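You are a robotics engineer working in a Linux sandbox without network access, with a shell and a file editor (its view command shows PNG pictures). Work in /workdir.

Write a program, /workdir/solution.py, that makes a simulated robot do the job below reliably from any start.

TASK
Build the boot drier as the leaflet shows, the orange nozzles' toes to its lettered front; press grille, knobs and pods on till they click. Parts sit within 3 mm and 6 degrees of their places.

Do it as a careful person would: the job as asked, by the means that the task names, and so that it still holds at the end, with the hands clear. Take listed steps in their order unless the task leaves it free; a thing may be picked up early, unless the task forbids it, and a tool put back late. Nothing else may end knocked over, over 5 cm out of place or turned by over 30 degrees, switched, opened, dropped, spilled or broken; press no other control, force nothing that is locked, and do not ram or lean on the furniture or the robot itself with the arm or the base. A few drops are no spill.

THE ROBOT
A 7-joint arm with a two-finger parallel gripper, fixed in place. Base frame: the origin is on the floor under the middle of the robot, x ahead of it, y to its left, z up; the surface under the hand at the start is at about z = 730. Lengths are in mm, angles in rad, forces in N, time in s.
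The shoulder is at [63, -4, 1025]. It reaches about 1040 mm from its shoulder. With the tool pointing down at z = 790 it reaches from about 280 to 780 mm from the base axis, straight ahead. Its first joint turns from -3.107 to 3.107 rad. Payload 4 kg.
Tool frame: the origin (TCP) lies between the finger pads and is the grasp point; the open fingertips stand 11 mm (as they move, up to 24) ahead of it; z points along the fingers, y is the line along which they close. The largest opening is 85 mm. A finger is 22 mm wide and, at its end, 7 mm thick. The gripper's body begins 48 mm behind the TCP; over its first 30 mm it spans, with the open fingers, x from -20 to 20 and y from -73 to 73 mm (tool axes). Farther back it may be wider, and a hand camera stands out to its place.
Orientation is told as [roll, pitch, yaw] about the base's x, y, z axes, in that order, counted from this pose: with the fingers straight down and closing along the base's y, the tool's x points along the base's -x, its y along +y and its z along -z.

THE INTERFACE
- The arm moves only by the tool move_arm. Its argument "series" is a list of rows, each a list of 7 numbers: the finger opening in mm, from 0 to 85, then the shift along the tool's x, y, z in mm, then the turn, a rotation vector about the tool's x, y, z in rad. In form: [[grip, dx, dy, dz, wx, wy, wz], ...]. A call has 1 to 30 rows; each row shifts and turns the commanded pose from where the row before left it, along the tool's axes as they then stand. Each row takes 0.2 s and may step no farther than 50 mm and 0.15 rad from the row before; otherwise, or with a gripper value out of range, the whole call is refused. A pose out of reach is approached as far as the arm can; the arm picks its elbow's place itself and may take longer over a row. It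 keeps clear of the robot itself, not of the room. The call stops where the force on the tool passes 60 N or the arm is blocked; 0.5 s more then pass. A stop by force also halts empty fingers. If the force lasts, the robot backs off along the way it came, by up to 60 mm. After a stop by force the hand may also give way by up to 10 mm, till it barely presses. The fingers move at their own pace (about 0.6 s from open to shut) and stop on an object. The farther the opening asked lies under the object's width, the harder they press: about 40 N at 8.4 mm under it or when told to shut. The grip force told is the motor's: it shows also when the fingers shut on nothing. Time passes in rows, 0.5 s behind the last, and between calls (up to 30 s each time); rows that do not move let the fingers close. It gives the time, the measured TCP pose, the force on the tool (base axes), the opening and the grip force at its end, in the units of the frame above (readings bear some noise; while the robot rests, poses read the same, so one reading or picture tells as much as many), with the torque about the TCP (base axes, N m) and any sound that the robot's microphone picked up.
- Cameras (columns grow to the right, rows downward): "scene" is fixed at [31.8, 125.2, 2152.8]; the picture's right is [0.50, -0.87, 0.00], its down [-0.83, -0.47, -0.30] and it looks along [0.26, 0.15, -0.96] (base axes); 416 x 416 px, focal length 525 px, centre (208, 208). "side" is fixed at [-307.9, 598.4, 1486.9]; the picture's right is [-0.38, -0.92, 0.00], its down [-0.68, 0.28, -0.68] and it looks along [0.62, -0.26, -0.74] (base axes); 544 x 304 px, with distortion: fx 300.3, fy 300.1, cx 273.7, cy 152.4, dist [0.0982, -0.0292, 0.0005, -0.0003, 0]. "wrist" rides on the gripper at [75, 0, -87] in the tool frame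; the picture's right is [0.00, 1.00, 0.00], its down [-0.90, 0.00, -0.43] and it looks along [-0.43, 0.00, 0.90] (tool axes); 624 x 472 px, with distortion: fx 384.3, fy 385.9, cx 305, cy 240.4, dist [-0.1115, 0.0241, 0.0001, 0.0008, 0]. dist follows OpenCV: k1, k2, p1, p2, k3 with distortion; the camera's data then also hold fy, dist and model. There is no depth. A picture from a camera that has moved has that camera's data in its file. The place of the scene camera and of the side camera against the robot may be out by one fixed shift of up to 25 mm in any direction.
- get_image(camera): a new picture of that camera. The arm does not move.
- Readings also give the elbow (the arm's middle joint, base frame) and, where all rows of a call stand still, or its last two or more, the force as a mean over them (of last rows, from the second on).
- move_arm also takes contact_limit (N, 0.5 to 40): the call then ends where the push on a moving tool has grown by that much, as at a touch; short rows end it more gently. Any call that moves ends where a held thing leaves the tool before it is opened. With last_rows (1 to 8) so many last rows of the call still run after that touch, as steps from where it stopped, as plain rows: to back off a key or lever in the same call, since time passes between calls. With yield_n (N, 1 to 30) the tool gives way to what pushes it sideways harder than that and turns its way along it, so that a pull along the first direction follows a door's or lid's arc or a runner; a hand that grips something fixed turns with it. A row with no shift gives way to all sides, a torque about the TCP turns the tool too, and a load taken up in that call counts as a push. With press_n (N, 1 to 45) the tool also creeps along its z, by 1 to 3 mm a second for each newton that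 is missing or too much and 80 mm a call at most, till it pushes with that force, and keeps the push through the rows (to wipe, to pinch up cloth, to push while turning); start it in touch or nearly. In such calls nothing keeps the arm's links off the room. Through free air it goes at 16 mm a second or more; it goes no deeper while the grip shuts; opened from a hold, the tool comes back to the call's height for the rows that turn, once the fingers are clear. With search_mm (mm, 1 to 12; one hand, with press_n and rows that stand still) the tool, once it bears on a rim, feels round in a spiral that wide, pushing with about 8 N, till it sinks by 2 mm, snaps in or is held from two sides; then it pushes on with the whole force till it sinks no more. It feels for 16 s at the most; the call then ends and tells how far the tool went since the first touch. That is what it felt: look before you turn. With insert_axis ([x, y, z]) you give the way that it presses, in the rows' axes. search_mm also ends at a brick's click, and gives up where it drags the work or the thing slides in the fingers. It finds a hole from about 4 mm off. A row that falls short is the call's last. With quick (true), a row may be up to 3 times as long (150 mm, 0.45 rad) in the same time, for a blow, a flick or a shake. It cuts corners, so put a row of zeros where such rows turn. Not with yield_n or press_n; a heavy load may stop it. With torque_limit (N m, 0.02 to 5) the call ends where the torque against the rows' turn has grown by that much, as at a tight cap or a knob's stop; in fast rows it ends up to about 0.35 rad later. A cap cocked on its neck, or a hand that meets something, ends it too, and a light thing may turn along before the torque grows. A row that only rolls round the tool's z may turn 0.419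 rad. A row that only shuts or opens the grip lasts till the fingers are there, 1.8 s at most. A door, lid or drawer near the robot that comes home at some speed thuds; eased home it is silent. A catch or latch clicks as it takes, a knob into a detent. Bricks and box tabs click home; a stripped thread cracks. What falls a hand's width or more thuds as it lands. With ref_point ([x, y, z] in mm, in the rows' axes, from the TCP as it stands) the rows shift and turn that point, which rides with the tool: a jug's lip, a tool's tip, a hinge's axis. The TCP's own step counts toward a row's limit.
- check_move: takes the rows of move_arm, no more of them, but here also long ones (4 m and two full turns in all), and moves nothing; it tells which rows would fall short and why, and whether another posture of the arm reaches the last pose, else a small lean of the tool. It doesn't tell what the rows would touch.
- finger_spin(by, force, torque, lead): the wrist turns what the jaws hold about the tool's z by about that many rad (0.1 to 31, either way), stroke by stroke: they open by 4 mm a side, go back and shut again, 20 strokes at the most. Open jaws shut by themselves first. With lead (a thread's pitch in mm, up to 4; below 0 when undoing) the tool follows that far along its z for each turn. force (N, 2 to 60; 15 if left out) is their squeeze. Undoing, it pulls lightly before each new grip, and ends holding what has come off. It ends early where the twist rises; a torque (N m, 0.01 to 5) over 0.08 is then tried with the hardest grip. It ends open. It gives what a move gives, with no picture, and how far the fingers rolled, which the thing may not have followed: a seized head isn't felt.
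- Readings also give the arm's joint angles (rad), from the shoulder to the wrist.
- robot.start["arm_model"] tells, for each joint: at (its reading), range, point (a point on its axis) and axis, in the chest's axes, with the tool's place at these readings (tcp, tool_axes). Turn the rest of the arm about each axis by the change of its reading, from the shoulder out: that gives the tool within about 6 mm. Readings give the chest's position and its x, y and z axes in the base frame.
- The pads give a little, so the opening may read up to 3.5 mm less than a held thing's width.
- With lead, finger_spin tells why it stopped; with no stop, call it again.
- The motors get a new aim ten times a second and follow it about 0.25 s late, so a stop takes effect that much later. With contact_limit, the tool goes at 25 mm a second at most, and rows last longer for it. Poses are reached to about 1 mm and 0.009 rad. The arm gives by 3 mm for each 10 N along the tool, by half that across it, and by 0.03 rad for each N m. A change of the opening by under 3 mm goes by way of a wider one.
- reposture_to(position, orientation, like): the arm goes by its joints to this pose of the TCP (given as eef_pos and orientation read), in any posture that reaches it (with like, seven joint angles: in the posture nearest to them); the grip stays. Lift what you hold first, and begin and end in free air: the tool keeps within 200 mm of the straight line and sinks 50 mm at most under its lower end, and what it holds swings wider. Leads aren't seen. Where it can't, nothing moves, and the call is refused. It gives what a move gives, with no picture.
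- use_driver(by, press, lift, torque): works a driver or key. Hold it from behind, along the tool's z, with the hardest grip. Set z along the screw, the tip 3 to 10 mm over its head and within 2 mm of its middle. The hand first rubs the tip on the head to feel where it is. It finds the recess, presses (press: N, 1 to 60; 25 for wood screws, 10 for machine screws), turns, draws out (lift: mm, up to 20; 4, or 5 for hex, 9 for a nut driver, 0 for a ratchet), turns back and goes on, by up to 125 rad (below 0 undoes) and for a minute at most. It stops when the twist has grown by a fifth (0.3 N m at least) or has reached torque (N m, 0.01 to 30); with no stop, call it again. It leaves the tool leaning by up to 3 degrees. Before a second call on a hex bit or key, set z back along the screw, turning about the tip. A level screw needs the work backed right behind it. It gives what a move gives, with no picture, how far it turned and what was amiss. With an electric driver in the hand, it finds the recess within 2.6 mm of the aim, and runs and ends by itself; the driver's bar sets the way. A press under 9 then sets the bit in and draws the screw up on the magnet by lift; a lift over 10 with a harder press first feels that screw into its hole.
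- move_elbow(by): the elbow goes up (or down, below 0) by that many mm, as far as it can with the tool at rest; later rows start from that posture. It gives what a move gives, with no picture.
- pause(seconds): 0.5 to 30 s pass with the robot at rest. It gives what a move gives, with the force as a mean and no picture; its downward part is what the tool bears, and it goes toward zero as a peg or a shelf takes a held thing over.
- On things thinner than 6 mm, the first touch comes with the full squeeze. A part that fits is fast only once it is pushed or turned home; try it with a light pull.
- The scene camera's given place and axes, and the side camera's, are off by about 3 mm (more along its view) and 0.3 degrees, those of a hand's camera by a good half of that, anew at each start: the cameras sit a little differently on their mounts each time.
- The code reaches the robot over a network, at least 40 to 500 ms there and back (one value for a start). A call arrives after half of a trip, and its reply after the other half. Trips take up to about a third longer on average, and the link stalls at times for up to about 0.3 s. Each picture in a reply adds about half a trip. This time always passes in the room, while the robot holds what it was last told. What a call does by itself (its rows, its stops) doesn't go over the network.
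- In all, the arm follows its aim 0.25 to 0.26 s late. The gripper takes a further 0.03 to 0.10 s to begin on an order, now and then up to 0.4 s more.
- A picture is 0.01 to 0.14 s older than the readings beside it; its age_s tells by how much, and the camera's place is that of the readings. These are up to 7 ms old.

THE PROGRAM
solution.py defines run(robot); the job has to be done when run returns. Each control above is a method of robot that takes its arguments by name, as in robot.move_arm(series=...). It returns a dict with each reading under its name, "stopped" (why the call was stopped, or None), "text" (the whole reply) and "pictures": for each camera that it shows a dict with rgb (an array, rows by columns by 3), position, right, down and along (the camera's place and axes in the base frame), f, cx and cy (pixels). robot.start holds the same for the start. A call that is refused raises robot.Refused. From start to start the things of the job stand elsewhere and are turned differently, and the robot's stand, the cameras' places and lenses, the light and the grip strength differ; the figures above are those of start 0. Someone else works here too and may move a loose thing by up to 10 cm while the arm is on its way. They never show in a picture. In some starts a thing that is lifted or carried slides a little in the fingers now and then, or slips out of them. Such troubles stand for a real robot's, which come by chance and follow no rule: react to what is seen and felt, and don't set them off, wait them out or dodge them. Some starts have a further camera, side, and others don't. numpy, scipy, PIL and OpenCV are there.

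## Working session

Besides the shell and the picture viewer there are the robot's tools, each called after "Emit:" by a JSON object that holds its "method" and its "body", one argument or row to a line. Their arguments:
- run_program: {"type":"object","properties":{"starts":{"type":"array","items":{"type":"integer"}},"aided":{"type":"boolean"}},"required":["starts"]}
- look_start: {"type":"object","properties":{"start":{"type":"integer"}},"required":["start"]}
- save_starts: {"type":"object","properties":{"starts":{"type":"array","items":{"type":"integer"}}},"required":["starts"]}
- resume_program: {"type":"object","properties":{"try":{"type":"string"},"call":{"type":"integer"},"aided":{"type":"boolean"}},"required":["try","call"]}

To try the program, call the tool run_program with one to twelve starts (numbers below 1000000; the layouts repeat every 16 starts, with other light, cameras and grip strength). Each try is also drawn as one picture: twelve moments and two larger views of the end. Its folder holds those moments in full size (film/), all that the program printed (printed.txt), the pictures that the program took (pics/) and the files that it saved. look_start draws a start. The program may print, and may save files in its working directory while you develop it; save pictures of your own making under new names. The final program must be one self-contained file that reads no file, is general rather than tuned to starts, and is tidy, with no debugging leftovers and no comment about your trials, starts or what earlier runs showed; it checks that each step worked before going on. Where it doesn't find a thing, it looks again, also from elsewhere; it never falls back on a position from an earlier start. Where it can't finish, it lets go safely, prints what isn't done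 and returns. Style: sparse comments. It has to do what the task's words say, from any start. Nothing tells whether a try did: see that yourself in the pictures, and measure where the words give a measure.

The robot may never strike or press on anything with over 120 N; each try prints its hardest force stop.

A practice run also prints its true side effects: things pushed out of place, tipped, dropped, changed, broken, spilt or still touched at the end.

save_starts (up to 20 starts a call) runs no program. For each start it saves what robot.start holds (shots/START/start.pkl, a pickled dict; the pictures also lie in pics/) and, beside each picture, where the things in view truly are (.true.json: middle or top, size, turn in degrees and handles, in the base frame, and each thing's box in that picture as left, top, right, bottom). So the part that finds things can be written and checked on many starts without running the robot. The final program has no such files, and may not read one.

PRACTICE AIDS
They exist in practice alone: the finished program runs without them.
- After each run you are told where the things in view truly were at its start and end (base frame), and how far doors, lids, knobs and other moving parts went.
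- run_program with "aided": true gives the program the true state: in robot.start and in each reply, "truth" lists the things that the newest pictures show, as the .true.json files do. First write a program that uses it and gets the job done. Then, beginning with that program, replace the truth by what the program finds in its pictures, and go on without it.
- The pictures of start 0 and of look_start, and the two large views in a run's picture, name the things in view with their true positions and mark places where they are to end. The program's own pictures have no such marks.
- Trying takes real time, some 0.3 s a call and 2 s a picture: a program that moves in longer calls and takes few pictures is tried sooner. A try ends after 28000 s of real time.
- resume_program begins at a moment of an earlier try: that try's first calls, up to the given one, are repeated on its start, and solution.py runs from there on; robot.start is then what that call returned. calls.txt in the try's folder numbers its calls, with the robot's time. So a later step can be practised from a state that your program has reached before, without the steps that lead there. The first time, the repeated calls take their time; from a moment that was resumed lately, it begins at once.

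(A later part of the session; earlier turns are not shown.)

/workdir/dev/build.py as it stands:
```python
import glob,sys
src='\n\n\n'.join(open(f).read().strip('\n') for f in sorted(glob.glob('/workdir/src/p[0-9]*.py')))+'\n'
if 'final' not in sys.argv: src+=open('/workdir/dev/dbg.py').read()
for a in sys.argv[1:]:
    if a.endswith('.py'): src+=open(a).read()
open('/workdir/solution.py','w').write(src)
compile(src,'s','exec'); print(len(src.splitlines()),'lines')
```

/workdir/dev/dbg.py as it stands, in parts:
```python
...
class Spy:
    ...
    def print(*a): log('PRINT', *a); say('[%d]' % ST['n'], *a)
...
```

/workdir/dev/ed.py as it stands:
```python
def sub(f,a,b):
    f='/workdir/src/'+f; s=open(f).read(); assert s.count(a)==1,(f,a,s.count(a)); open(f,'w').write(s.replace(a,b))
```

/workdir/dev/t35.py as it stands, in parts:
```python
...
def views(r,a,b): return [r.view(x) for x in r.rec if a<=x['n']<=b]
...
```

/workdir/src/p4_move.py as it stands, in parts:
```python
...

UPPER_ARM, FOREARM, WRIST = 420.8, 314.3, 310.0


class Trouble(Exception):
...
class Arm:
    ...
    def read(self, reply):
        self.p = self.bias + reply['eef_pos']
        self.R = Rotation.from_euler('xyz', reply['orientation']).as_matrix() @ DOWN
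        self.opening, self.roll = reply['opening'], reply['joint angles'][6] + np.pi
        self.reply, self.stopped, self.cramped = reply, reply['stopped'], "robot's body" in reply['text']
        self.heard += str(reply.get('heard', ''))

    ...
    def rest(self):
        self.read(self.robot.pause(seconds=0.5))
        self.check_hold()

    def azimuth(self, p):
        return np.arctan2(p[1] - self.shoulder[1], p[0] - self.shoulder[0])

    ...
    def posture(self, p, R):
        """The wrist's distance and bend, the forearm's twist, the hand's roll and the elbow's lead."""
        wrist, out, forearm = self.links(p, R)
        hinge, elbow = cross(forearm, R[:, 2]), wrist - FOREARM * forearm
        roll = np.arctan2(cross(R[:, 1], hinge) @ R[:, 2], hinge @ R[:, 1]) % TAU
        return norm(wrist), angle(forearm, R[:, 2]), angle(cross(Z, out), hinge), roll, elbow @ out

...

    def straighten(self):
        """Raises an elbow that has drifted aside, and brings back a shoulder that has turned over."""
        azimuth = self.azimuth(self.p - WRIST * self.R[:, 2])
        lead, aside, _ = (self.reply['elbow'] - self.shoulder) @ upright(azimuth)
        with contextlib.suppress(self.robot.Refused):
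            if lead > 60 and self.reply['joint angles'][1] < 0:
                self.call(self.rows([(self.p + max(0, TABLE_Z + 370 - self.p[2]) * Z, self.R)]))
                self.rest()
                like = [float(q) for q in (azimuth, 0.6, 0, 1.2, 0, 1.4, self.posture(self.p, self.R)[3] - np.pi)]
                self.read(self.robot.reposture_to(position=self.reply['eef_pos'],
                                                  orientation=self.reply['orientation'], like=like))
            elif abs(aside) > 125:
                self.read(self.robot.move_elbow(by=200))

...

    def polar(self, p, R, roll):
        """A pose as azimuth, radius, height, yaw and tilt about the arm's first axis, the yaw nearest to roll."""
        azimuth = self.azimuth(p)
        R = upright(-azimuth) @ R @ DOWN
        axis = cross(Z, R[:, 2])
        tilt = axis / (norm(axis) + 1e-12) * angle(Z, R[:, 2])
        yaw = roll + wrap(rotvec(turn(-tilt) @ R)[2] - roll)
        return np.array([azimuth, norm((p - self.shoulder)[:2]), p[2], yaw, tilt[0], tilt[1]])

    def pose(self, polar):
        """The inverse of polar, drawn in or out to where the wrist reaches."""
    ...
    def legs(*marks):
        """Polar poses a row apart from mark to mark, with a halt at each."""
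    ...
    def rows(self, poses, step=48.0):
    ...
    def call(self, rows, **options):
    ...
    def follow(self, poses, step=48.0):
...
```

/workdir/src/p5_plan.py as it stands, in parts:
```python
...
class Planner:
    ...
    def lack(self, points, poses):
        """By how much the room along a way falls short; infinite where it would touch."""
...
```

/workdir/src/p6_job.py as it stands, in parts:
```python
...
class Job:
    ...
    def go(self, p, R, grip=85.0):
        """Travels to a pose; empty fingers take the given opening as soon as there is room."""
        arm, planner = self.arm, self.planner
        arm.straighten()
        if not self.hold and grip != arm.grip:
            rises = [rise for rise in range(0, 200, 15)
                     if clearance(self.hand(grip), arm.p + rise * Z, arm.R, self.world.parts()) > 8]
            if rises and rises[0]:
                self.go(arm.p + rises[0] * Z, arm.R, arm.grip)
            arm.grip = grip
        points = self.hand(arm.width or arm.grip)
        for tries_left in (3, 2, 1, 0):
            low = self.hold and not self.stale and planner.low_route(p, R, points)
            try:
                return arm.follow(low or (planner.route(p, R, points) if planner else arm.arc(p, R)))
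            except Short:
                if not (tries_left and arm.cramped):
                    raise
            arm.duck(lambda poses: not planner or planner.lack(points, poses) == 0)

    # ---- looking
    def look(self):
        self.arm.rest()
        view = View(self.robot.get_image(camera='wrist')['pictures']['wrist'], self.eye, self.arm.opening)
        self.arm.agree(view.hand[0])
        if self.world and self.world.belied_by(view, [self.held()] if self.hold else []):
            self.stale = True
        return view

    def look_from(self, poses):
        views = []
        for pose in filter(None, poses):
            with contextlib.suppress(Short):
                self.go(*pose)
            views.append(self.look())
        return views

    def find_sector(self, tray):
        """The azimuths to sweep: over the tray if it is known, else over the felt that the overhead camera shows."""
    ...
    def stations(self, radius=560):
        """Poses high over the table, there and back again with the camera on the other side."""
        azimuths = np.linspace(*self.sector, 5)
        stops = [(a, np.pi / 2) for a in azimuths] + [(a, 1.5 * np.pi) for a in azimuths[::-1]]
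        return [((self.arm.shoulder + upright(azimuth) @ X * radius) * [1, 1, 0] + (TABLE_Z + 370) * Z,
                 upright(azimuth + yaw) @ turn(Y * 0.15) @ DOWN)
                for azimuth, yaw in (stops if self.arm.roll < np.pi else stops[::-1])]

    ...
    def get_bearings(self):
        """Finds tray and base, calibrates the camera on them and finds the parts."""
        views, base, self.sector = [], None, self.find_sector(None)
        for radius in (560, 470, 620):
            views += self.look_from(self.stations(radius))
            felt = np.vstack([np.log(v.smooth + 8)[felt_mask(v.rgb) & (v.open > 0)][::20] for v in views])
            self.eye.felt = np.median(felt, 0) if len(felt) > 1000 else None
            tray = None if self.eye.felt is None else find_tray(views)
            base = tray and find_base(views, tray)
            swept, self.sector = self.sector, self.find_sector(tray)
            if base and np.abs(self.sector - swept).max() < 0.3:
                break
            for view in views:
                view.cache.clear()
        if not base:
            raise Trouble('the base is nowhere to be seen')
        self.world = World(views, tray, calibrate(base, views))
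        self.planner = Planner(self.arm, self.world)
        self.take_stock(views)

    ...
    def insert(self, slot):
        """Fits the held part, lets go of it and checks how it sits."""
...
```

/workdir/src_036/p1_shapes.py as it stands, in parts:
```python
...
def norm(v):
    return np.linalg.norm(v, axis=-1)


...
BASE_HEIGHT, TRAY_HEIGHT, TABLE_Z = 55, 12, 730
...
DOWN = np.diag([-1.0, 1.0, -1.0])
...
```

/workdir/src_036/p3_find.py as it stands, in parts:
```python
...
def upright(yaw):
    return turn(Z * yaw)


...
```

```bash
cd /workdir && ls runs | tail -30; cat runs/041_start81/calls.txt | cut -c1-400 | head -30; cat dev/x_first.py; cat dev/dbg.py
```

```text
034_start60
034_start61
034_start62
034_start63
034_start64
034_start65
034_start66
034_start67
034_start68
034_start69
034_start70
034_start71
035_start64
036_start72
036_start73
036_start74
036_start75
036_start76
036_start77
036_start78
036_start79
036_start80
036_start81
036_start82
036_start83
038_start81
039_start81
041_start1028
041_start2013
041_start81
1 0.1 s get_image
2 0.9 s move_arm
3 1.9 s move_elbow
4 2.0 s check_move
5 2.6 s move_arm
6 3.7 s pause
7 3.8 s get_image
8 4.7 s move_arm
9 5.6 s move_elbow
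10 5.7 s check_move
11 6.4 s move_arm
12 7.5 s pause
13 7.6 s get_image
14 8.5 s move_arm
15 9.4 s move_elbow
16 9.5 s check_move
17 10.1 s move_arm
18 11.2 s pause
19 11.3 s get_image
20 12.2 s move_arm
21 13.1 s move_elbow
22 13.2 s check_move
23 13.9 s move_arm
24 15.0 s pause
25 15.1 s get_image
26 15.8 s move_arm
27 16.7 s move_elbow
28 16.8 s check_move
29 17.5 s move_arm
30 18.6 s pause

def _stop(job, slot): raise RuntimeError('dev end')
Job.attempt = _stop
Job.todo_ = Job.todo


# ======================= DEV ONLY =======================
import pickle, time, sys, traceback
np.set_printoptions(precision=2, suppress=True, linewidth=200)
LOG, REC, ST = [], [], dict(n=0, t=0.0, rep=None)
def log(*a):
    LOG.append('%d %.0fs ' % (ST['n'], ST['t']) + ' '.join(str(x) for x in a))
def bd(b): return None if b is None else dict(kind=getattr(b.shape, 'name', 'x'), p=b.p.copy(), R=b.R.copy(), score=b.score)
def fb(b): return '%s p%s lean%.1f yaw%.1f sc%.2f' % (getattr(b.shape, 'name', ''), b.p.round(1), np.degrees(b.lean), np.degrees(np.arctan2(b.R[1, 0], b.R[0, 0])), b.score)
class Spy:
    def __init__(s, r): s.r, s.start, s.Refused = r, r.start, r.Refused
    def __getattr__(s, name):
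        def f(**kw):
            rep = getattr(s.r, name)(**kw); ST['n'] += 1; ST['t'] = rep.get('t', ST['t']); ST['rep'] = rep
            if 'joint angles' in rep: ST['q'], ST['elbow'] = rep['joint angles'], rep['elbow']; ST.setdefault('Q', []).append([ST['n'], *rep['joint angles'], *rep['elbow'], *rep['eef_pos'], *rep['orientation']])
            if name in ('move_elbow', 'reposture_to'): log('  ', name.upper(), rep['joint angles'], rep['stopped'])
            if name == 'move_arm':
                o = {k: v for k, v in kw.items() if k != 'series'}
                if 'out of reach' in rep['text']: log('   SHORT', rep['eef_pos'], rep['text'].split('as far as the arm can')[1].split('\n')[0][:150])
                if rep['stopped'] or rep.get('heard') or 'press_n' in o:
                    log('   .', o, rep['eef_pos'], 'F', rep['ft_force'], 'op', rep['opening'], rep.get('heard', ''), (rep['stopped'] or '')[:110], rep['text'][:260].replace('\n', '|') if 'press_n' in o else '')
            return rep
        return f
def wrapm(cls, name, after=None, before=None):
    old = getattr(cls, name) if isinstance(cls, type) else cls[name]
    def new(*a, **k):
        if before: before(*a, **k)
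        r = old(*a, **k)
        if after: after(r, *a, **k)
        return r
    if isinstance(cls, type): setattr(cls, name, new)
    else: cls[name] = new
def _look(v, job):
    fr = [f.name for f in traceback.extract_stack() if f.name not in ('new', '_look', 'run', 'work', '_run')][-3:]
    w = job.world; v.n = ST['n']
    REC.append(dict(n=ST['n'], tag='/'.join(fr), opening=job.arm.opening, read=(job.arm.p - job.arm.bias, job.arm.R.copy()), hand=v.hand, hold=bd(job.hold), truth=ST['rep'].get('truth'),
                    error=job.eye.error.copy(), felt=job.eye.felt, slot=job.todo()[0].label if job.todo() else None,
                    base=w and bd(w.base), tray=w and bd(w.tray), loose=w and [bd(b) for b in w.loose], placed=w and {s.label: bd(b) for s, b in w.placed.items()}))
wrapm(Job, 'look', _look)
G = globals()
wrapm(Job, 'get_bearings', lambda r, j: log('bearings eye', j.eye.error, 'bias', j.arm.bias, 'base', fb(j.world.base)))
wrapm(Job, 'take_stock', lambda r, j, *a: log('stock', len(j.world.loose), 'of', len(j.todo()), [fb(p) for p in j.world.loose if p.score < 0.66 or not j.world.stands(p)]))
wrapm(Job, 'attempt', None, lambda j, s: log('==', s.label))
wrapm(Job, 'examine', lambda r, j, p: log(' examine', fb(p), '->', fb(r)))
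wrapm(Planner, 'shove', lambda r, j, p, l: log(' SHOVE', fb(p), r and (r[2].round(), r[3])))
wrapm(Job, 'make_room', lambda r, j, p: log(' MAKE ROOM', r))
wrapm(Job, 'choose', lambda r, j, s: log(' NO PLAN', fb(r[1])) if r[0] is None else log(' plan', fb(r[1]), 'tilt%.0f beta%.0f' % (np.degrees(angle(r[0].pose()[1][:, 2], -Z)), np.degrees(angle(r[0].hold.R[:, 2], -Z))), 'op', r[0].opening, 'roll%.1f' % j.arm.posture(*r[0].pose())[3], '' if r[0].direct else 'VIA ' + fb(r[0].goal)))
wrapm(G, 'sight_part', lambda r, p, *a: log(' sight d', (r.p - p.p).round(1), 'sc%.2f' % r.score))
wrapm(G, 'measure_hold', lambda r, g, v, w: log(' hold', r.p.round(2), 'vs plan', (r.p - g.hold.p).round(2), 'vs seen', (r.p - g.part.seen_from(*v.hand).p).round(2), 'rot', np.degrees(rotvec(r.R @ g.hold.R.T)).round(1), 'sc%.2f' % r.score))
wrapm(G, 'track_hold', lambda r, h, *a: log(' track d', (r.p - h.p).round(2), 'rot', np.degrees(rotvec(r.R @ h.R.T)).round(1), 'sc%.2f' % r.score))
wrapm(G, 'sight_placed', lambda r, p, s, *a: log(' placed vs held', (r.p - p.p).round(2), 'vs seat', (r.p - s.p).round(2), 'sc%.2f' % r.score, '' if r.shape.round else 'yaw %.1f' % np.degrees(rotvec(r.R @ s.R.T)[2])))
wrapm(G, 'settle_base', lambda r, b, views, w, h, reaches: (len(reaches) or r.score < 0.6) and log(' base', len(views), 'views', 'fit' if len(reaches) else 'as is', 'd', (r.p - w.base.p).round(1), 'yaw %.2f' % np.degrees(rotvec(r.R @ w.base.R.T)[2]), 'sc%.2f' % r.score))
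wrapm(World, 'move_base', None, lambda w, b: log(' MOVE BASE', (b.p - w.base.p).round(1)))
wrapm(G, 'find_on_post', lambda r, s, views, w: log(' onpost', s.label, len(views), 'views d', (r.p - s.body(w).p).round(1), 'lean%.1f' % np.degrees(r.lean), 'misfit%.2f' % misfit(r, s.body(w)), 'sc%.2f' % r.score))
wrapm(Planner, 'low_route', lambda r, *a: log(' low route', r and (len(r), int(max(q[0][2] for q in r)))))
wrapm(World, 'belied_by', lambda r, *a: r and log(' STALE'))
wrapm(Arm, 'duck', lambda r, a, c: log(' DUCK', a.p.round(), a.reply['elbow']))
wrapm(Job, 'inspect', None, lambda j, s: log(' INSPECT', s.label))
wrapm(Job, 'survey', None, lambda j: log(' SURVEY'))
wrapm(Job, 'comb', None, lambda j: log(' COMB'))
wrapm(Job, 'put_down', None, lambda j, g: log(' PUT DOWN', fb(g)))
wrapm(Job, 'push_home', lambda r, j, s, g: log(' home', r, (j.held().p - g.p).round(1), j.arm.heard))
def _lower(r, j, goal, h, *a, **k):
    ST.setdefault('low', []).append('%s%s' % ((j.held().p - goal.p).round(1), '!' if r else ''))
    if r or h < 0: log(' low', ' '.join(ST.pop('low')), 'lean%.1f' % np.degrees(angle(j.held().R[:, 2], goal.R[:, 2])))
wrapm(Job, 'lower', _lower)
_run = run
def run(robot):
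    global print
    say = print
    def print(*a): log('PRINT', *a); say('[%d]' % ST['n'], *a)
    t0 = time.process_time()
    try:
        _run(Spy(robot))
    except Exception:
        log(traceback.format_exc()); say(traceback.format_exc()[-700:])
    say('calls', ST['n'], 'sim %.0f' % ST['t'], 'cpu %.0f' % (time.process_time() - t0))
    open('log.txt', 'w').write('\n'.join(LOG) + '\n'); pickle.dump(REC, open('rec.pkl', 'wb')); pickle.dump(np.array(ST.get('Q')), open('q.pkl', 'wb'))
```

```bash
cd /workdir && head -20 runs/041_start81/log.txt | cut -c1-400; ls runs/039_start81 runs/038_start81; cat runs/039_start81/printed.txt | cut -c1-700 | head -60; cat dev/x_probe.py
```

```text
2 1s    SHORT [-0.0, 376.3, 1073.0] : row 1 (row 1: the arm would meet the robot's body; short by 29.0 mm and 0.07 rad)
3 2s    MOVE_ELBOW [1.721, 0.171, -0.005, 1.581, 0.0, 1.389, 1.415] None
5 3s    . {} [-0.0, 376.3, 1073.0] F [-0.3, -0.2, 0.4] op 85.3  stopped in row 1: the arm was blocked (arm near the robot's body); the commanded pose is now the measured one 
8 5s    SHORT [-0.0, 376.3, 1073.0] : row 1 (row 1: the arm would meet the robot's body; short by 29.0 mm and 0.052 rad)
9 6s    MOVE_ELBOW [1.721, 0.171, -0.005, 1.581, 0.0, 1.389, 1.415] None
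11 6s    . {} [-0.0, 376.3, 1073.0] F [0.2, -0.5, -1.0] op 85.3  stopped in row 1: the arm was blocked (arm near the robot's body); the commanded pose is now the measured one 
14 8s    SHORT [-0.0, 376.3, 1073.0] : row 1 (row 1: the arm would meet the robot's body; short by 30.0 mm and 0.052 rad)
15 9s    MOVE_ELBOW [1.721, 0.171, -0.005, 1.581, 0.0, 1.389, 1.415] None
17 10s    . {} [-0.0, 376.3, 1073.0] F [-0.5, 0.8, 0.1] op 85.3  stopped in row 1: the arm was blocked (arm near the robot's body); the commanded pose is now the measured one 
20 12s    SHORT [-0.0, 376.3, 1073.0] : row 1 (row 1: the arm would meet the robot's body; short by 32.0 mm and 0.035 rad)
21 13s    MOVE_ELBOW [1.721, 0.171, -0.005, 1.581, 0.0, 1.389, 1.415] None
23 14s    . {} [-0.0, 376.3, 1073.0] F [0.0, 0.0, 0.4] op 85.3  stopped in row 1: the arm was blocked (arm near the robot's body); the commanded pose is now the measured one 
26 16s    . {} [-0.0, 376.3, 1073.0] F [-0.5, -0.2, 0.0] op 85.3  stopped in row 1: the arm was blocked (arm near the robot's body); the commanded pose is now the measured one 
27 17s    MOVE_ELBOW [1.721, 0.171, -0.005, 1.581, 0.0, 1.389, 1.415] None
29 18s    . {} [-0.0, 376.3, 1073.0] F [0.2, 0.0, -0.2] op 85.3  stopped in row 1: the arm was blocked (arm near the robot's body); the commanded pose is now the measured one 
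32 20s    . {} [-0.0, 376.3, 1073.0] F [0.3, 0.2, 0.0] op 85.3  stopped in row 1: the arm was blocked (arm near the robot's body); the commanded pose is now the measured one 
33 20s    MOVE_ELBOW [1.721, 0.171, -0.005, 1.581, 0.0, 1.389, 1.415] None
35 21s    . {} [-0.0, 376.3, 1073.0] F [0.5, 0.2, -0.3] op 85.3  stopped in row 1: the arm was blocked (arm near the robot's body); the commanded pose is now the measured one 
38 23s    . {} [-0.0, 376.3, 1073.0] F [-0.7, -0.9, 0.3] op 85.3  stopped in row 1: the arm was blocked (arm near the robot's body); the commanded pose is now the measured one 
39 24s    MOVE_ELBOW [1.721, 0.171, -0.005, 1.581, 0.0, 1.389, 1.415] None
runs/038_start81:
calls.txt
film
film.png
pics
printed.txt
solution.py

runs/039_start81:
calls.txt
film
film.png
pics
printed.txt
solution.py
x -> would fall short: row 1 (row 1: the arm would meet the robot's body; short by 20.0 mm and 0.0 rad; another posture of the arm reaches the last pose)
mx -> would fall short: row 1 (row 1: the arm would meet the robot's body; short by 37.0 mm and 0.0 rad; another posture of the arm reaches the last pose)
y -> would fall short: row 1 (row 1: the arm would meet the robot's body; short by 16.0 mm and 0.0 rad; another posture of the arm reaches the last pose)
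my -> every row is in reach
z -> would fall short: row 1 (row 1: the arm would meet the robot's body; short by 40.0 mm and 0.0 rad; another posture of the arm reaches the last pose)
mz -> every row is in reach
swing -> every row is in reach
roll+ -> every row is in reach
roll- -> every row is in reach
ELBOW [55.7, 70.9, 1438.6] [1.721, 0.171, -0.005, 1.581, 0.0, 1.389, 1.415] s: [-0.0, 376.3, 1073.0]|orientation: [0.0, 0.0, 0.0]|ft_force: [0.2, -0.2, 0.5]|moment: [0.0, -0.02, 0.01]|opening: 85.3|finger_force: 0.1|joint angles: [1.721, 0.171, -0.005, 1.581, 0.0, 1.389, 1.415]|elbow: 
arc -> would fall short: row 1, 2, 3, 4, 5, 6, 7, 8, 9, 10, 11, 12, 13, 14, 15, 16, 17, 18, 19, 20 (row 1: the arm would meet the robot's body; short by 29.0

def _q(v, job):
    q = np.array(ST['q']); e = np.array(ST['elbow']) - job.arm.shoulder
    w = job.arm.p - WRIST * job.arm.R[:, 2] - job.arm.shoulder
    log('Q', q.round(2), 'az%.2f' % np.arctan2(w[1], w[0]), 'side%.0f' % (e @ cross(Z, w) / norm(w[:2])), 'wr', int(norm(w[:2])), int(w[2]))
wrapm(Job, 'look', _q)
def _work(job):
    job.get_bearings()
    for k in range(5):
        job.comb()
Job.work = _work
```

Emit:
{"method": "look_start", "body": {
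  "start": 81
}}

```text
t: 0.0
eef_pos: [-0.0, 376.3, 1073.0]
orientation: [0.0, 0.0, 0.0]
ft_force: [0.3, -0.2, -0.6]
moment: [0.02, -0.04, -0.03]
opening: 85.3
finger_force: 0.0
joint angles: [1.721, 0.171, -0.005, 1.581, 0.0, 1.389, 1.415]
elbow: [55.7, 70.9, 1438.6]
chest position: [-0.1, 0.0, 1024.8]
chest axes: [[1.0, 0.0, 0.0], [0.0, 1.0, 0.0], [0.0, 0.0, 1.0]]
pictures: runs/042_start81/pics/000_scene.png, runs/042_start81/pics/000_wrist.png, runs/042_start81/pics/000_side.png
```

View /workdir/runs/042_start81/pics/000_side.png

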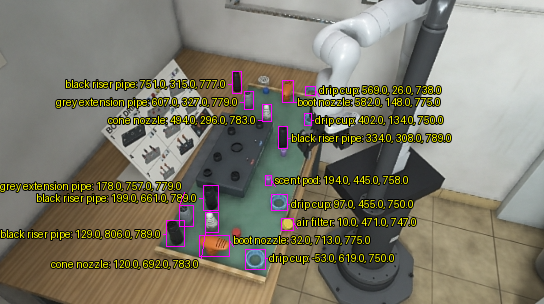

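View /workdir/runs/042_start81/pics/000_scene.png

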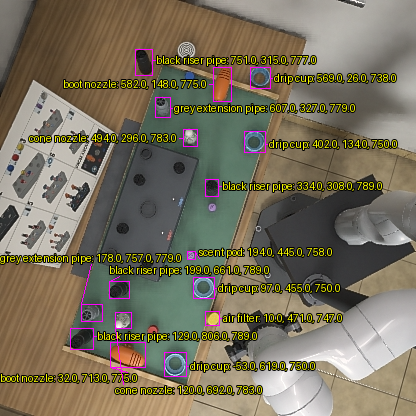

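```bash
cd /workdir && cat > dev/x_exp.py <<'EOF'

def _work(job):
    arm = job.arm
    job.sector = job.find_sector(None)
    st = job.stations()
    def show(tag):
        print(tag, arm.p.round(), np.round(arm.reply['elbow']), np.round(arm.reply['joint angles'], 2), str(arm.stopped)[:70], 'OOR' if 'out of reach' in arm.reply['text'] else '')
    show('start'); print('goal', st[0][0].round(), job.sector)
    p, R = st[0]
    like = [float(q) for q in (arm.azimuth(p), 0.6, 0, 1.2, 0, 1.4, arm.posture(p, R)[3] - np.pi)]
    import os
    mode = MODE
    if mode == 0:
        try:
            arm.read(arm.robot.reposture_to(position=(p - arm.bias).tolist(), orientation=Rotation.from_matrix(R @ DOWN.T).as_euler('xyz').tolist(), like=like)); show('reposture')
        except arm.robot.Refused as e: print('refused', e)
    for name, change in (('sink', [0, 0, -30]), ('in', [0, -30, 0]), ('swing', [-0.3, 0, 0]), ('sink', [0, 0, -30]), ('swing', [-0.3, 0, 0])):
        mark = arm.polar(arm.p, arm.R, arm.roll)
        poses = [arm.pose(step) for step in arm.legs(mark, mark + [*change, 0, 0, 0])]
        arm.call(arm.rows(poses)); show(name)
        arm.read(arm.robot.move_elbow(by=-20)); show(' elbow')
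MODE = 0
Job.work = _work
EOF
python dev/build.py dev/x_exp.py
```

```text
2070 lines
```

Emit:
{"method": "run_program", "body": {
  "starts": [81],
  "aided": true
}}

```text
start 81: the program ran to its end; ended at 18 s after 12 calls; force stops 0; side effects: none; picture: runs/043_start81/film.png
truly, at the start (base frame, mm): black riser pipe middle [199.0, 661.0, 789.0], turned 50.0 degrees; drip cup middle [97.0, 455.0, 750.0], turned -63.0 degrees; black riser pipe middle [129.0, 806.0, 789.0], turned -45.0 degrees; drip cup middle [-53.0, 619.0, 750.0], turned -45.0 degrees; grey extension pipe middle [178.0, 757.0, 779.0], turned -45.0 degrees; boot nozzle middle [32.0, 713.0, 775.0], turned -45.0 degrees; cone nozzle middle [120.0, 692.0, 783.0], turned -45.0 degrees; black riser pipe middle [334.0, 308.0, 789.0], turned 133.0 degrees; drip cup middle [402.0, 134.0, 750.0], turned 64.0 degrees; black riser pipe middle [751.0, 315.0, 777.0], turned -180.0 degrees; drip cup middle [569.0, 26.0, 738.0], turned 178.0 degrees; grey extension pipe middle [607.0, 327.0, 779.0], turned 0.0 degrees; boot nozzle middle [582.0, 148.0, 775.0], turned 47.0 degrees; cone nozzle middle [494.0, 296.0, 783.0], turned -35.0 degrees; air filter middle [10.0, 471.0, 747.0], turned -23.0 degrees; scent pod middle [194.0, 445.0, 758.0], turned -40.0 degrees
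truly, at the end (base frame, mm): black riser pipe middle [199.0, 661.0, 789.0], turned 50.0 degrees; drip cup middle [97.0, 455.0, 750.0], turned -63.0 degrees; black riser pipe middle [129.0, 806.0, 789.0], turned -45.0 degrees; drip cup middle [-53.0, 619.0, 750.0], turned -45.0 degrees; grey extension pipe middle [178.0, 757.0, 779.0], turned -45.0 degrees; boot nozzle middle [32.0, 713.0, 775.0], turned -45.0 degrees; cone nozzle middle [120.0, 692.0, 783.0], turned -45.0 degrees; black riser pipe middle [334.0, 308.0, 789.0], turned 133.0 degrees; drip cup middle [402.0, 134.0, 750.0], turned 64.0 degrees; black riser pipe middle [751.0, 315.0, 777.0], turned -180.0 degrees; drip cup middle [569.0, 26.0, 738.0], turned 178.0 degrees; grey extension pipe middle [607.0, 327.0, 779.0], turned 0.0 degrees; boot nozzle middle [582.0, 148.0, 775.0], turned 47.0 degrees; cone nozzle middle [494.0, 296.0, 783.0], turned -35.0 degrees; air filter middle [10.0, 471.0, 747.0], turned -23.0 degrees; scent pod middle [194.0, 445.0, 758.0], turned -40.0 degrees
[1] start [   0.  376. 1073.] [  56.   71. 1439.] [ 1.72  0.17 -0.    1.58  0.    1.39  1.42] None 
[1] goal [ 592.  176. 1100.] [0.32 1.59]
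[2] reposture [ 592.  175. 1101.] [ 308.   49. 1361.] [ 0.22  0.64 -0.03  0.79 -0.13  1.72  1.62] None 
[3] sink [ 592.  176. 1070.] [ 304.   50. 1362.] [ 0.22  0.63 -0.04  0.9  -0.13  1.62  1.64] None 
[4]  elbow [ 592.  176. 1070.] [ 333.  -15. 1347.] [-0.03  0.71 -0.66  0.89  0.26  1.63  1.41] None 
[5] in [ 563.  167. 1070.] [ 303.  -28. 1368.] [-0.08  0.63 -0.67  1.03  0.23  1.57  1.41] None 
[6]  elbow [ 563.  167. 1070.] [ 320.  -54. 1352.] [-0.18  0.7  -0.94  1.03  0.41  1.6   1.29] None 
[7] swing [ 591.   10. 1069.] [ 289. -128. 1356.] [-0.47  0.69 -0.9   1.03  0.38  1.59  1.31] None 
[8]  elbow [ 591.   10. 1069.] [ 299. -145. 1340.] [-0.52  0.74 -1.08  1.03  0.5   1.63  1.24] None 
[9] sink [ 591.   10. 1039.] [ 300. -155. 1332.] [-0.55  0.77 -1.1   1.12  0.53  1.55  1.21] None 
[10]  elbow [ 591.   10. 1039.] [ 317. -178. 1310.] [-0.58  0.84 -1.27  1.11  0.66  1.6   1.13] None 
[11] swing [ 573. -104. 1042.] [ 263. -228. 1316.] [-0.81  0.82 -1.26  1.13  0.63  1.6   1.15] stopped in row 5: the arm was blocked; the commanded pose is now the m 
[12]  elbow [ 572. -105. 1042.] [ 268. -240. 1301.] [-0.83  0.87 -1.36  1.13  0.72  1.64  1.1 ] None 
[12] Not done: blue knob, red knob, filter, left pod, right pod, grille, rear left riser, rear right riser, front left riser, front right riser, rear left cup, rear right cup, front left cup, front right cup, left extension, right extension, left cone, right cone, left boot, right boot.
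calls 12 sim 18 cpu 0
```

```bash
cd /workdir && sed -i "s/^MODE = 0/MODE = 1/; s/(('sink', \[0, 0, -30\]), ('in', \[0, -30, 0\]), ('swing', \[-0.3, 0, 0\]), ('sink', \[0, 0, -30\]), ('swing', \[-0.3, 0, 0\]))/(('sink', [0, 0, -30]), ('in', [0, -30, 0]), ('swing', [-0.3, 0, 0]))/" dev/x_exp.py && python dev/build.py dev/x_exp.py
```

```text
2070 lines
```

Emit:
{"method": "run_program", "body": {
  "starts": [81],
  "aided": true
}}

```text
start 81: the program ran to its end; ended at 9 s after 7 calls; force stops 0; side effects: none; picture: runs/044_start81/film.png
truly, at the start (base frame, mm): black riser pipe middle [199.0, 661.0, 789.0], turned 50.0 degrees; drip cup middle [97.0, 455.0, 750.0], turned -63.0 degrees; black riser pipe middle [129.0, 806.0, 789.0], turned -45.0 degrees; drip cup middle [-53.0, 619.0, 750.0], turned -45.0 degrees; grey extension pipe middle [178.0, 757.0, 779.0], turned -45.0 degrees; boot nozzle middle [32.0, 713.0, 775.0], turned -45.0 degrees; cone nozzle middle [120.0, 692.0, 783.0], turned -45.0 degrees; black riser pipe middle [334.0, 308.0, 789.0], turned 133.0 degrees; drip cup middle [402.0, 134.0, 750.0], turned 64.0 degrees; black riser pipe middle [751.0, 315.0, 777.0], turned -180.0 degrees; drip cup middle [569.0, 26.0, 738.0], turned 178.0 degrees; grey extension pipe middle [607.0, 327.0, 779.0], turned 0.0 degrees; boot nozzle middle [582.0, 148.0, 775.0], turned 47.0 degrees; cone nozzle middle [494.0, 296.0, 783.0], turned -35.0 degrees; air filter middle [10.0, 471.0, 747.0], turned -23.0 degrees; scent pod middle [194.0, 445.0, 758.0], turned -40.0 degrees
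truly, at the end (base frame, mm): black riser pipe middle [199.0, 661.0, 789.0], turned 50.0 degrees; drip cup middle [97.0, 455.0, 750.0], turned -63.0 degrees; black riser pipe middle [129.0, 806.0, 789.0], turned -45.0 degrees; drip cup middle [-53.0, 619.0, 750.0], turned -45.0 degrees; grey extension pipe middle [178.0, 757.0, 779.0], turned -45.0 degrees; boot nozzle middle [32.0, 713.0, 775.0], turned -45.0 degrees; cone nozzle middle [120.0, 692.0, 783.0], turned -45.0 degrees; black riser pipe middle [334.0, 308.0, 789.0], turned 133.0 degrees; drip cup middle [402.0, 134.0, 750.0], turned 64.0 degrees; black riser pipe middle [751.0, 315.0, 777.0], turned -180.0 degrees; drip cup middle [569.0, 26.0, 738.0], turned 178.0 degrees; grey extension pipe middle [607.0, 327.0, 779.0], turned 0.0 degrees; boot nozzle middle [582.0, 148.0, 775.0], turned 47.0 degrees; cone nozzle middle [494.0, 296.0, 783.0], turned -35.0 degrees; air filter middle [10.0, 471.0, 747.0], turned -23.0 degrees; scent pod middle [194.0, 445.0, 758.0], turned -40.0 degrees
[1] start [   0.  376. 1073.] [  56.   71. 1439.] [ 1.72  0.17 -0.    1.58  0.    1.39  1.42] None 
[1] goal [ 592.  176. 1100.] [0.32 1.59]
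[2] sink [   0.  376. 1043.] [  53.   79. 1438.] [ 1.71  0.19 -0.02  1.66  0.    1.3   1.41] None 
[3]  elbow [   0.  377. 1043.] [ 150.  109. 1423.] [ 0.93  0.36 -1.09  1.63  0.32  1.35  1.07] None 
[4] in [   5.  348. 1042.] [ 140.   74. 1429.] [ 0.83  0.28 -1.13  1.72  0.26  1.31  1.13] None 
[5]  elbow [   5.  348. 1043.] [ 182.   97. 1417.] [ 0.73  0.39 -1.36  1.71  0.39  1.36  0.98] None 
[6] swing [ 110.  348. 1042.] [ 195.   54. 1422.] [ 0.44  0.37 -1.32  1.72  0.36  1.34  1.01] None 
[7]  elbow [ 110.  348. 1042.] [ 238.   63. 1402.] [ 0.41  0.48 -1.49  1.72  0.48  1.4   0.87] None 
[7] Not done: blue knob, red knob, filter, left pod, right pod, grille, rear left riser, rear right riser, front left riser, front right riser, rear left cup, rear right cup, front left cup, front right cup, left extension, right extension, left cone, right cone, left boot, right boot.
calls 7 sim 9 cpu 0
```

```bash
cd /workdir && cat > /tmp/e1.py <<'EOF'
import sys; sys.path.insert(0, 'dev')
from ed import sub
s = open('src/p4_move.py').read()
a, b = s.index('    def straighten(self):'), s.index('    def polar(self, p, R, roll):')
new = '''    def reposture(self, p, R):
        """Goes by the joints to a pose in free air, to end with the elbow up and ahead."""
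        like = (self.azimuth(p - WRIST * R[:, 2]), 0.6, 0, 1.2, 0, 1.4, self.posture(p, R)[3] - np.pi)
        with contextlib.suppress(self.robot.Refused):
            self.read(self.robot.reposture_to(position=(p - self.bias).tolist(), like=[float(q) for q in like],
                                              orientation=Rotation.from_matrix(R @ DOWN.T).as_euler('xyz').tolist()))

    def move_elbow(self, by):
        """Raises or lowers the elbow, and tells whether it went."""
        elbow = np.array(self.reply['elbow'])
        with contextlib.suppress(self.robot.Refused):
            self.read(self.robot.move_elbow(by=by))
        return norm(elbow - self.reply['elbow']) > 30

    def straighten(self):
        """Raises an elbow that has drifted aside, and brings back a shoulder that has turned over."""
        lead, aside, _ = (self.reply['elbow'] - self.shoulder) @ upright(self.azimuth(self.p - WRIST * self.R[:, 2]))
        if lead > 60 and self.reply['joint angles'][1] < 0:
            self.call(self.rows([(self.p + max(0, FREE_AIR - self.p[2]) * Z, self.R)]))
            self.rest()
            self.reposture(self.p, self.R)
        elif abs(aside) > 125:
            self.move_elbow(200)

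    def duck(self, clear):
        """Gains room from the robot's body by swinging the elbow aside, if need be after a small, clear move."""
        for change in ([0, 0, -30], [0, -30, 0], [-0.3 * np.sign(self.azimuth(self.p)), 0, 0], [0, 30, 0]):
            if self.move_elbow(-20):
                return
            mark = self.polar(self.p, self.R, self.roll)
            poses = [self.pose(step) for step in self.legs(mark, mark + [*change, 0, 0, 0])]
            if clear(poses):
                with contextlib.suppress(Short):
                    self.follow(poses)

'''
open('src/p4_move.py', 'w').write(s[:a] + new + s[b:])
sub('src/p4_move.py', "UPPER_ARM, FOREARM, WRIST = 420.8, 314.3, 310.0\n", "UPPER_ARM, FOREARM, WRIST = 420.8, 314.3, 310.0\nFREE_AIR = TABLE_Z + 370\n")
sub('src/p6_job.py', "* [1, 1, 0] + (TABLE_Z + 370) * Z,", "* [1, 1, 0] + FREE_AIR * Z,")
sub('src/p6_job.py', """            arm.duck(lambda poses: not planner or planner.lack(points, poses) == 0)
""", """            if tries_left == 1 and not self.hold and min(p[2], arm.p[2]) > FREE_AIR - (30 if planner else 130):
                arm.reposture(p, R)
            else:
                arm.duck(lambda poses: not planner or planner.lack(points, poses) == 0)
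""")
sub('src/p6_job.py', """                self.go(*pose)
            views.append(self.look())
""", """                self.go(*pose)
            if norm(self.arm.p - pose[0]) < 100:
                views.append(self.look())
""")
sub('src/p6_job.py', """            views += self.look_from(self.stations(radius))
""", """            views += self.look_from(self.stations(radius))
            if len(views) < 7:
                continue
""")
EOF
cat dev/ed.py; python /tmp/e1.py; grep -n "DOWN =" src/*; python dev/build.py dev/x_first.py
```

```text
def sub(f,a,b):
    f='/workdir/src/'+f; s=open(f).read(); assert s.count(a)==1,(f,a,s.count(a)); open(f,'w').write(s.replace(a,b))
src/p1_shapes.py:207:DOWN = np.diag([-1.0, 1.0, -1.0])
2061 linesTraceback (most recent call last):
  File "/tmp/e1.py", line 42, in <module>
    sub('src/p4_move.py', "UPPER_ARM, FOREARM, WRIST = 420.8, 314.3, 310.0\n", "UPPER_ARM, FOREARM, WRIST = 420.8, 314.3, 310.0\nFREE_AIR = TABLE_Z + 370\n")
    ~~~^^^^^^^^^^^^^^^^^^^^^^^^^^^^^^^^^^^^^^^^^^^^^^^^^^^^^^^^^^^^^^^^^^^^^^^^^^^^^^^^^^^^^^^^^^^^^^^^^^^^^^^^^^^^^^^^^^^^^^^^^^^^^^^^^^^^^^^^^^^^^^^^^^^^^^
  File "/workdir/dev/ed.py", line 2, in sub
    f='/workdir/src/'+f; s=open(f).read(); assert s.count(a)==1,(f,a,s.count(a)); open(f,'w').write(s.replace(a,b))
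                           ~~~~^^^
FileNotFoundError: [Errno 2] No such file or directory: '/workdir/src/src/p4_move.py'
```

```bash
cd /workdir && python - <<'EOF'
s = open('/tmp/e1.py').read()
s = s[:s.index("s = open('src/p4_move.py').read()")] + s[s.index("sub('src/p4_move.py'"):]
exec(s.replace("sub('src/", "sub('"))
EOF
python dev/build.py dev/x_first.py; sed -n 70,110p src/p4_move.py
```

```text
2068 lines
        if not (250 < reach < 730 and 0.3 < bend < 1.95 and twist < 1.7 and abs(roll - np.pi) < 2.65):
            return np.inf
        return max(0, reach - 700, 280 - reach, 60 - lead) / 30 + max(0, abs(roll - np.pi) - 2.1) * 2 + 0.3 * twist

    def reposture(self, p, R):
        """Goes by the joints to a pose in free air, to end with the elbow up and ahead."""
        like = (self.azimuth(p - WRIST * R[:, 2]), 0.6, 0, 1.2, 0, 1.4, self.posture(p, R)[3] - np.pi)
        with contextlib.suppress(self.robot.Refused):
            self.read(self.robot.reposture_to(position=(p - self.bias).tolist(), like=[float(q) for q in like],
                                              orientation=Rotation.from_matrix(R @ DOWN.T).as_euler('xyz').tolist()))

    def move_elbow(self, by):
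        """Raises or lowers the elbow, and tells whether it went."""
        elbow = np.array(self.reply['elbow'])
        with contextlib.suppress(self.robot.Refused):
            self.read(self.robot.move_elbow(by=by))
        return norm(elbow - self.reply['elbow']) > 30

    def straighten(self):
        """Raises an elbow that has drifted aside, and brings back a shoulder that has turned over."""
        lead, aside, _ = (self.reply['elbow'] - self.shoulder) @ upright(self.azimuth(self.p - WRIST * self.R[:, 2]))
        if lead > 60 and self.reply['joint angles'][1] < 0:
            self.call(self.rows([(self.p + max(0, FREE_AIR - self.p[2]) * Z, self.R)]))
            self.rest()
            self.reposture(self.p, self.R)
        elif abs(aside) > 125:
            self.move_elbow(200)

    def duck(self, clear):
        """Gains room from the robot's body by swinging the elbow aside, if need be after a small, clear move."""
        for change in ([0, 0, -30], [0, -30, 0], [-0.3 * np.sign(self.azimuth(self.p)), 0, 0], [0, 30, 0]):
            if self.move_elbow(-20):
                return
            mark = self.polar(self.p, self.R, self.roll)
            poses = [self.pose(step) for step in self.legs(mark, mark + [*change, 0, 0, 0])]
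            if clear(poses):
                with contextlib.suppress(Short):
                    self.follow(poses)

    def polar(self, p, R, roll):
        """A pose as azimuth, radius, height, yaw and tilt about the arm's first axis, the yaw nearest to roll."""
```

Emit:
{"method": "run_program", "body": {
  "starts": [81,2013],
  "aided": true
}}

```text
start 81: the program ran to its end; ended at 58 s after 37 calls; force stops 0; side effects: none; picture: runs/045_start81/film.png
truly, at the start (base frame, mm): black riser pipe middle [199.0, 661.0, 789.0], turned 50.0 degrees; drip cup middle [97.0, 455.0, 750.0], turned -63.0 degrees; black riser pipe middle [129.0, 806.0, 789.0], turned -45.0 degrees; drip cup middle [-53.0, 619.0, 750.0], turned -45.0 degrees; grey extension pipe middle [178.0, 757.0, 779.0], turned -45.0 degrees; boot nozzle middle [32.0, 713.0, 775.0], turned -45.0 degrees; cone nozzle middle [120.0, 692.0, 783.0], turned -45.0 degrees; black riser pipe middle [334.0, 308.0, 789.0], turned 133.0 degrees; drip cup middle [402.0, 134.0, 750.0], turned 64.0 degrees; black riser pipe middle [751.0, 315.0, 777.0], turned -180.0 degrees; drip cup middle [569.0, 26.0, 738.0], turned 178.0 degrees; grey extension pipe middle [607.0, 327.0, 779.0], turned 0.0 degrees; boot nozzle middle [582.0, 148.0, 775.0], turned 47.0 degrees; cone nozzle middle [494.0, 296.0, 783.0], turned -35.0 degrees; air filter middle [10.0, 471.0, 747.0], turned -23.0 degrees; scent pod middle [194.0, 445.0, 758.0], turned -40.0 degrees
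truly, at the end (base frame, mm): black riser pipe middle [199.0, 661.0, 789.0], turned 50.0 degrees; drip cup middle [97.0, 455.0, 750.0], turned -63.0 degrees; black riser pipe middle [129.0, 806.0, 789.0], turned -45.0 degrees; drip cup middle [-53.0, 619.0, 750.0], turned -45.0 degrees; grey extension pipe middle [178.0, 757.0, 779.0], turned -45.0 degrees; boot nozzle middle [32.0, 713.0, 775.0], turned -45.0 degrees; cone nozzle middle [120.0, 692.0, 783.0], turned -45.0 degrees; black riser pipe middle [334.0, 308.0, 789.0], turned 133.0 degrees; drip cup middle [402.0, 134.0, 750.0], turned 64.0 degrees; black riser pipe middle [751.0, 315.0, 777.0], turned -180.0 degrees; drip cup middle [569.0, 26.0, 738.0], turned 178.0 degrees; grey extension pipe middle [607.0, 327.0, 779.0], turned 0.0 degrees; boot nozzle middle [582.0, 148.0, 775.0], turned 47.0 degrees; cone nozzle middle [494.0, 296.0, 783.0], turned -35.0 degrees; air filter middle [10.0, 471.0, 747.0], turned -23.0 degrees; scent pod middle [194.0, 445.0, 758.0], turned -40.0 degrees
[35] Stopped: dev end
[37] Not done: blue knob, red knob, filter, left pod, right pod, grille, rear left riser, rear right riser, front left riser, front right riser, rear left cup, rear right cup, front left cup, front right cup, left extension, right extension, left cone, right cone, left boot, right boot.
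calls 37 sim 58 cpu 9

start 2013: the program ran to its end; ended at 76 s after 37 calls; force stops 0; side effects: none; picture: runs/045_start2013/film.png
truly, at the start (base frame, mm): black riser pipe middle [310.0, 613.0, 789.0], turned 60.0 degrees; drip cup middle [180.0, 427.0, 750.0], turned -141.0 degrees; black riser pipe middle [199.0, 735.0, 789.0], turned -45.0 degrees; drip cup middle [18.0, 548.0, 750.0], turned -45.0 degrees; grey extension pipe middle [257.0, 407.0, 779.0], turned -140.0 degrees; boot nozzle middle [103.0, 642.0, 775.0], turned -45.0 degrees; cone nozzle middle [190.0, 622.0, 783.0], turned -45.0 degrees; black riser pipe middle [467.0, 65.0, 789.0], turned 131.0 degrees; drip cup middle [550.0, 216.0, 750.0], turned -154.0 degrees; black riser pipe middle [820.0, 235.0, 777.0], turned -28.0 degrees; drip cup middle [544.0, 38.0, 750.0], turned 81.0 degrees; grey extension pipe middle [646.0, 93.0, 779.0], turned -38.0 degrees; boot nozzle middle [732.0, 153.0, 775.0], turned 144.0 degrees; cone nozzle middle [688.0, 214.0, 783.0], turned 33.0 degrees; air filter middle [218.0, 524.0, 751.0], turned -163.0 degrees; scent pod middle [275.0, 576.0, 758.0], turned 125.0 degrees
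truly, at the end (base frame, mm): black riser pipe middle [310.0, 613.0, 789.0], turned 60.0 degrees; drip cup middle [180.0, 427.0, 750.0], turned -141.0 degrees; black riser pipe middle [199.0, 735.0, 789.0], turned -45.0 degrees; drip cup middle [18.0, 548.0, 750.0], turned -45.0 degrees; grey extension pipe middle [257.0, 407.0, 779.0], turned -140.0 degrees; boot nozzle middle [103.0, 642.0, 775.0], turned -45.0 degrees; cone nozzle middle [190.0, 622.0, 783.0], turned -45.0 degrees; black riser pipe middle [467.0, 65.0, 789.0], turned 131.0 degrees; drip cup middle [550.0, 216.0, 750.0], turned -154.0 degrees; black riser pipe middle [820.0, 235.0, 777.0], turned -28.0 degrees; drip cup middle [544.0, 38.0, 750.0], turned 81.0 degrees; grey extension pipe middle [646.0, 93.0, 779.0], turned -38.0 degrees; boot nozzle middle [732.0, 153.0, 775.0], turned 144.0 degrees; cone nozzle middle [688.0, 214.0, 783.0], turned 33.0 degrees; air filter middle [218.0, 524.0, 751.0], turned -163.0 degrees; scent pod middle [275.0, 576.0, 758.0], turned 125.0 degrees
[35] Stopped: dev end
[37] Not done: blue knob, red knob, filter, left pod, right pod, grille, rear left riser, rear right riser, front left riser, front right riser, rear left cup, rear right cup, front left cup, front right cup, left extension, right extension, left cone, right cone, left boot, right boot.
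calls 37 sim 76 cpu 11
```

```bash
cd /workdir && cut -c1-250 runs/045_start81/log.txt; echo; cut -c1-250 runs/045_start2013/log.txt; cp -r src src_045; cat dev/fin.py; cat dev/sheet2.py; cat runs/036_start78/printed.txt runs/036_start80/printed.txt
```

```text
2 1s    SHORT [-0.0, 376.3, 1073.0] : row 1 (row 1: the arm would meet the robot's body; short by 29.0 mm and 0.07 rad)
3 2s    MOVE_ELBOW [1.721, 0.171, -0.005, 1.581, 0.0, 1.389, 1.415] None
5 6s    MOVE_ELBOW [0.937, 0.358, -1.08, 1.634, 0.323, 1.346, 1.077] None
5 6s  DUCK [   0.  377. 1043.] [150.2, 107.4, 1423.8]
35 46s stock 20 of 20 ['filter p[  8.8 471.3 731.9] lean7.0 yaw-0.2 sc0.84']
35 46s bearings eye [ 0.92  2.35 -3.19 -1.49  4.03  1.44] bias [0.24 0.83 0.04] base  p[357.1 492.  797.4] lean0.0 yaw-45.0 sc0.00
35 46s PRINT Stopped: dev end
37 58s PRINT Not done: blue knob, red knob, filter, left pod, right pod, grille, rear left riser, rear right riser, front left riser, front right riser, rear left cup, rear right cup, front left cup, front right cup, left extension, right extension, 

4 19s    REPOSTURE_TO [0.302, 0.215, 0.403, 1.454, -0.084, 1.496, -3.044] None
35 64s stock 20 of 20 ['red knob p[154.4 339.6 740.8] lean1.3 yaw0.0 sc1.00', 'blue knob p[352.1 122.9 742.5] lean85.2 yaw-53.2 sc0.58']
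35 64s bearings eye [ 1.27  0.87 -1.65 -1.8   2.69 -0.99] bias [-0.34 -1.39 -0.27] base  p[427.4 419.1 796.9] lean0.0 yaw-45.0 sc0.00
35 64s PRINT Stopped: dev end
37 76s PRINT Not done: blue knob, red knob, filter, left pod, right pod, grille, rear left riser, rear right riser, front left riser, front right riser, rear left cup, rear right cup, front left cup, front right cup, left extension, right extension, 
from h import *
class Fin:
    """pictures of a run of the final build, by call number"""
    def __init__(s,run):
        d=f'/workdir/runs/{run}'; gi=[int(l.split()[0]) for l in open(d+'/calls.txt') if 'get_image' in l]
        fs=sorted((f for f in glob.glob(d+'/pics/*.png') if not os.path.basename(f).startswith('000_')),key=lambda f:int(os.path.basename(f).split('_')[0]))
        s.m=dict(zip(gi,fs)); s.eye=Eye(); s.calls=[c for c in gi if 'wrist' in s.m[c]]
        V=[s.view(c) for c in s.calls[:10]]
        s.eye.felt=np.median(np.vstack([np.log(v.smooth+8)[felt_mask(v.rgb)&(v.open>0)][::20] for v in V]),0)
        tray=find_tray(V); s.V=V; s.w=World(V,tray,calibrate(find_base(V,tray),V))
    def view(s,c,op=85):
        f=s.m[c]; d=json.load(open(f[:-3]+'json')); d['rgb']=cv2.imread(f)[...,::-1]; return View(d,s.eye,op)
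    def stock(s): return find_parts(dict(COUNTS),[],s.V,s.w,s.w.tray.p,620)
def fb(b): return '%s p%s lean%.1f yaw%.1f sc%.2f' % (getattr(b.shape, 'name', ''), b.p.round(1), np.degrees(b.lean), np.degrees(np.arctan2(b.R[1, 0], b.R[0, 0])), b.score)
import sys,json,glob,os
from PIL import Image,ImageDraw
T=[]
for a in sys.argv[1:]:
    run,c,nb,na=a.split(':'); c,nb,na=int(c),int(nb),int(na); d=f'/workdir/runs/{run}'
    gi=[int(l.split()[0]) for l in open(d+'/calls.txt') if 'get_image' in l]
    fs=sorted((f for f in glob.glob(d+'/pics/*.png') if not os.path.basename(f).startswith('000_')),key=lambda f:int(os.path.basename(f).split('_')[0]))
    m=dict(zip(gi,fs)); T+=[(run,k,m[k]) for k in [g for g in gi if g<=c][-nb:]+[g for g in gi if g>c][:na]]
W,H=416,315; n=4 if len(T)>6 else 3
im=Image.new('RGB',(W*n,H*((len(T)+n-1)//n)))
for i,(run,c,f) in enumerate(T):
    j=json.load(open(f[:-4]+'.json')); t=Image.open(f).convert('RGB').resize((W,H)); ImageDraw.Draw(t).text((4,4),f"{run} {c} {[round(v) for v in j['position']]}",fill=(255,255,0)); im.paste(t,(W*(i%n),H*(i//n)))
im.save('/workdir/v/a.png')
right boot: the boot is not where it was
right boot: there is no clear way
right boot: there is no clear way
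right boot: there is no clear way
The boot drier is built.
rear left riser: it did not go home
rear left riser: something is in the way
front left riser: it slipped out of the fingers
The boot drier is built.
```

```bash
cd /workdir && python dev/build.py; cat dev/build.py
```

```text
2064 lines
import glob,sys
src='\n\n\n'.join(open(f).read().strip('\n') for f in sorted(glob.glob('/workdir/src/p[0-9]*.py')))+'\n'
if 'final' not in sys.argv: src+=open('/workdir/dev/dbg.py').read()
for a in sys.argv[1:]:
    if a.endswith('.py'): src+=open(a).read()
open('/workdir/solution.py','w').write(src)
compile(src,'s','exec'); print(len(src.splitlines()),'lines')
```

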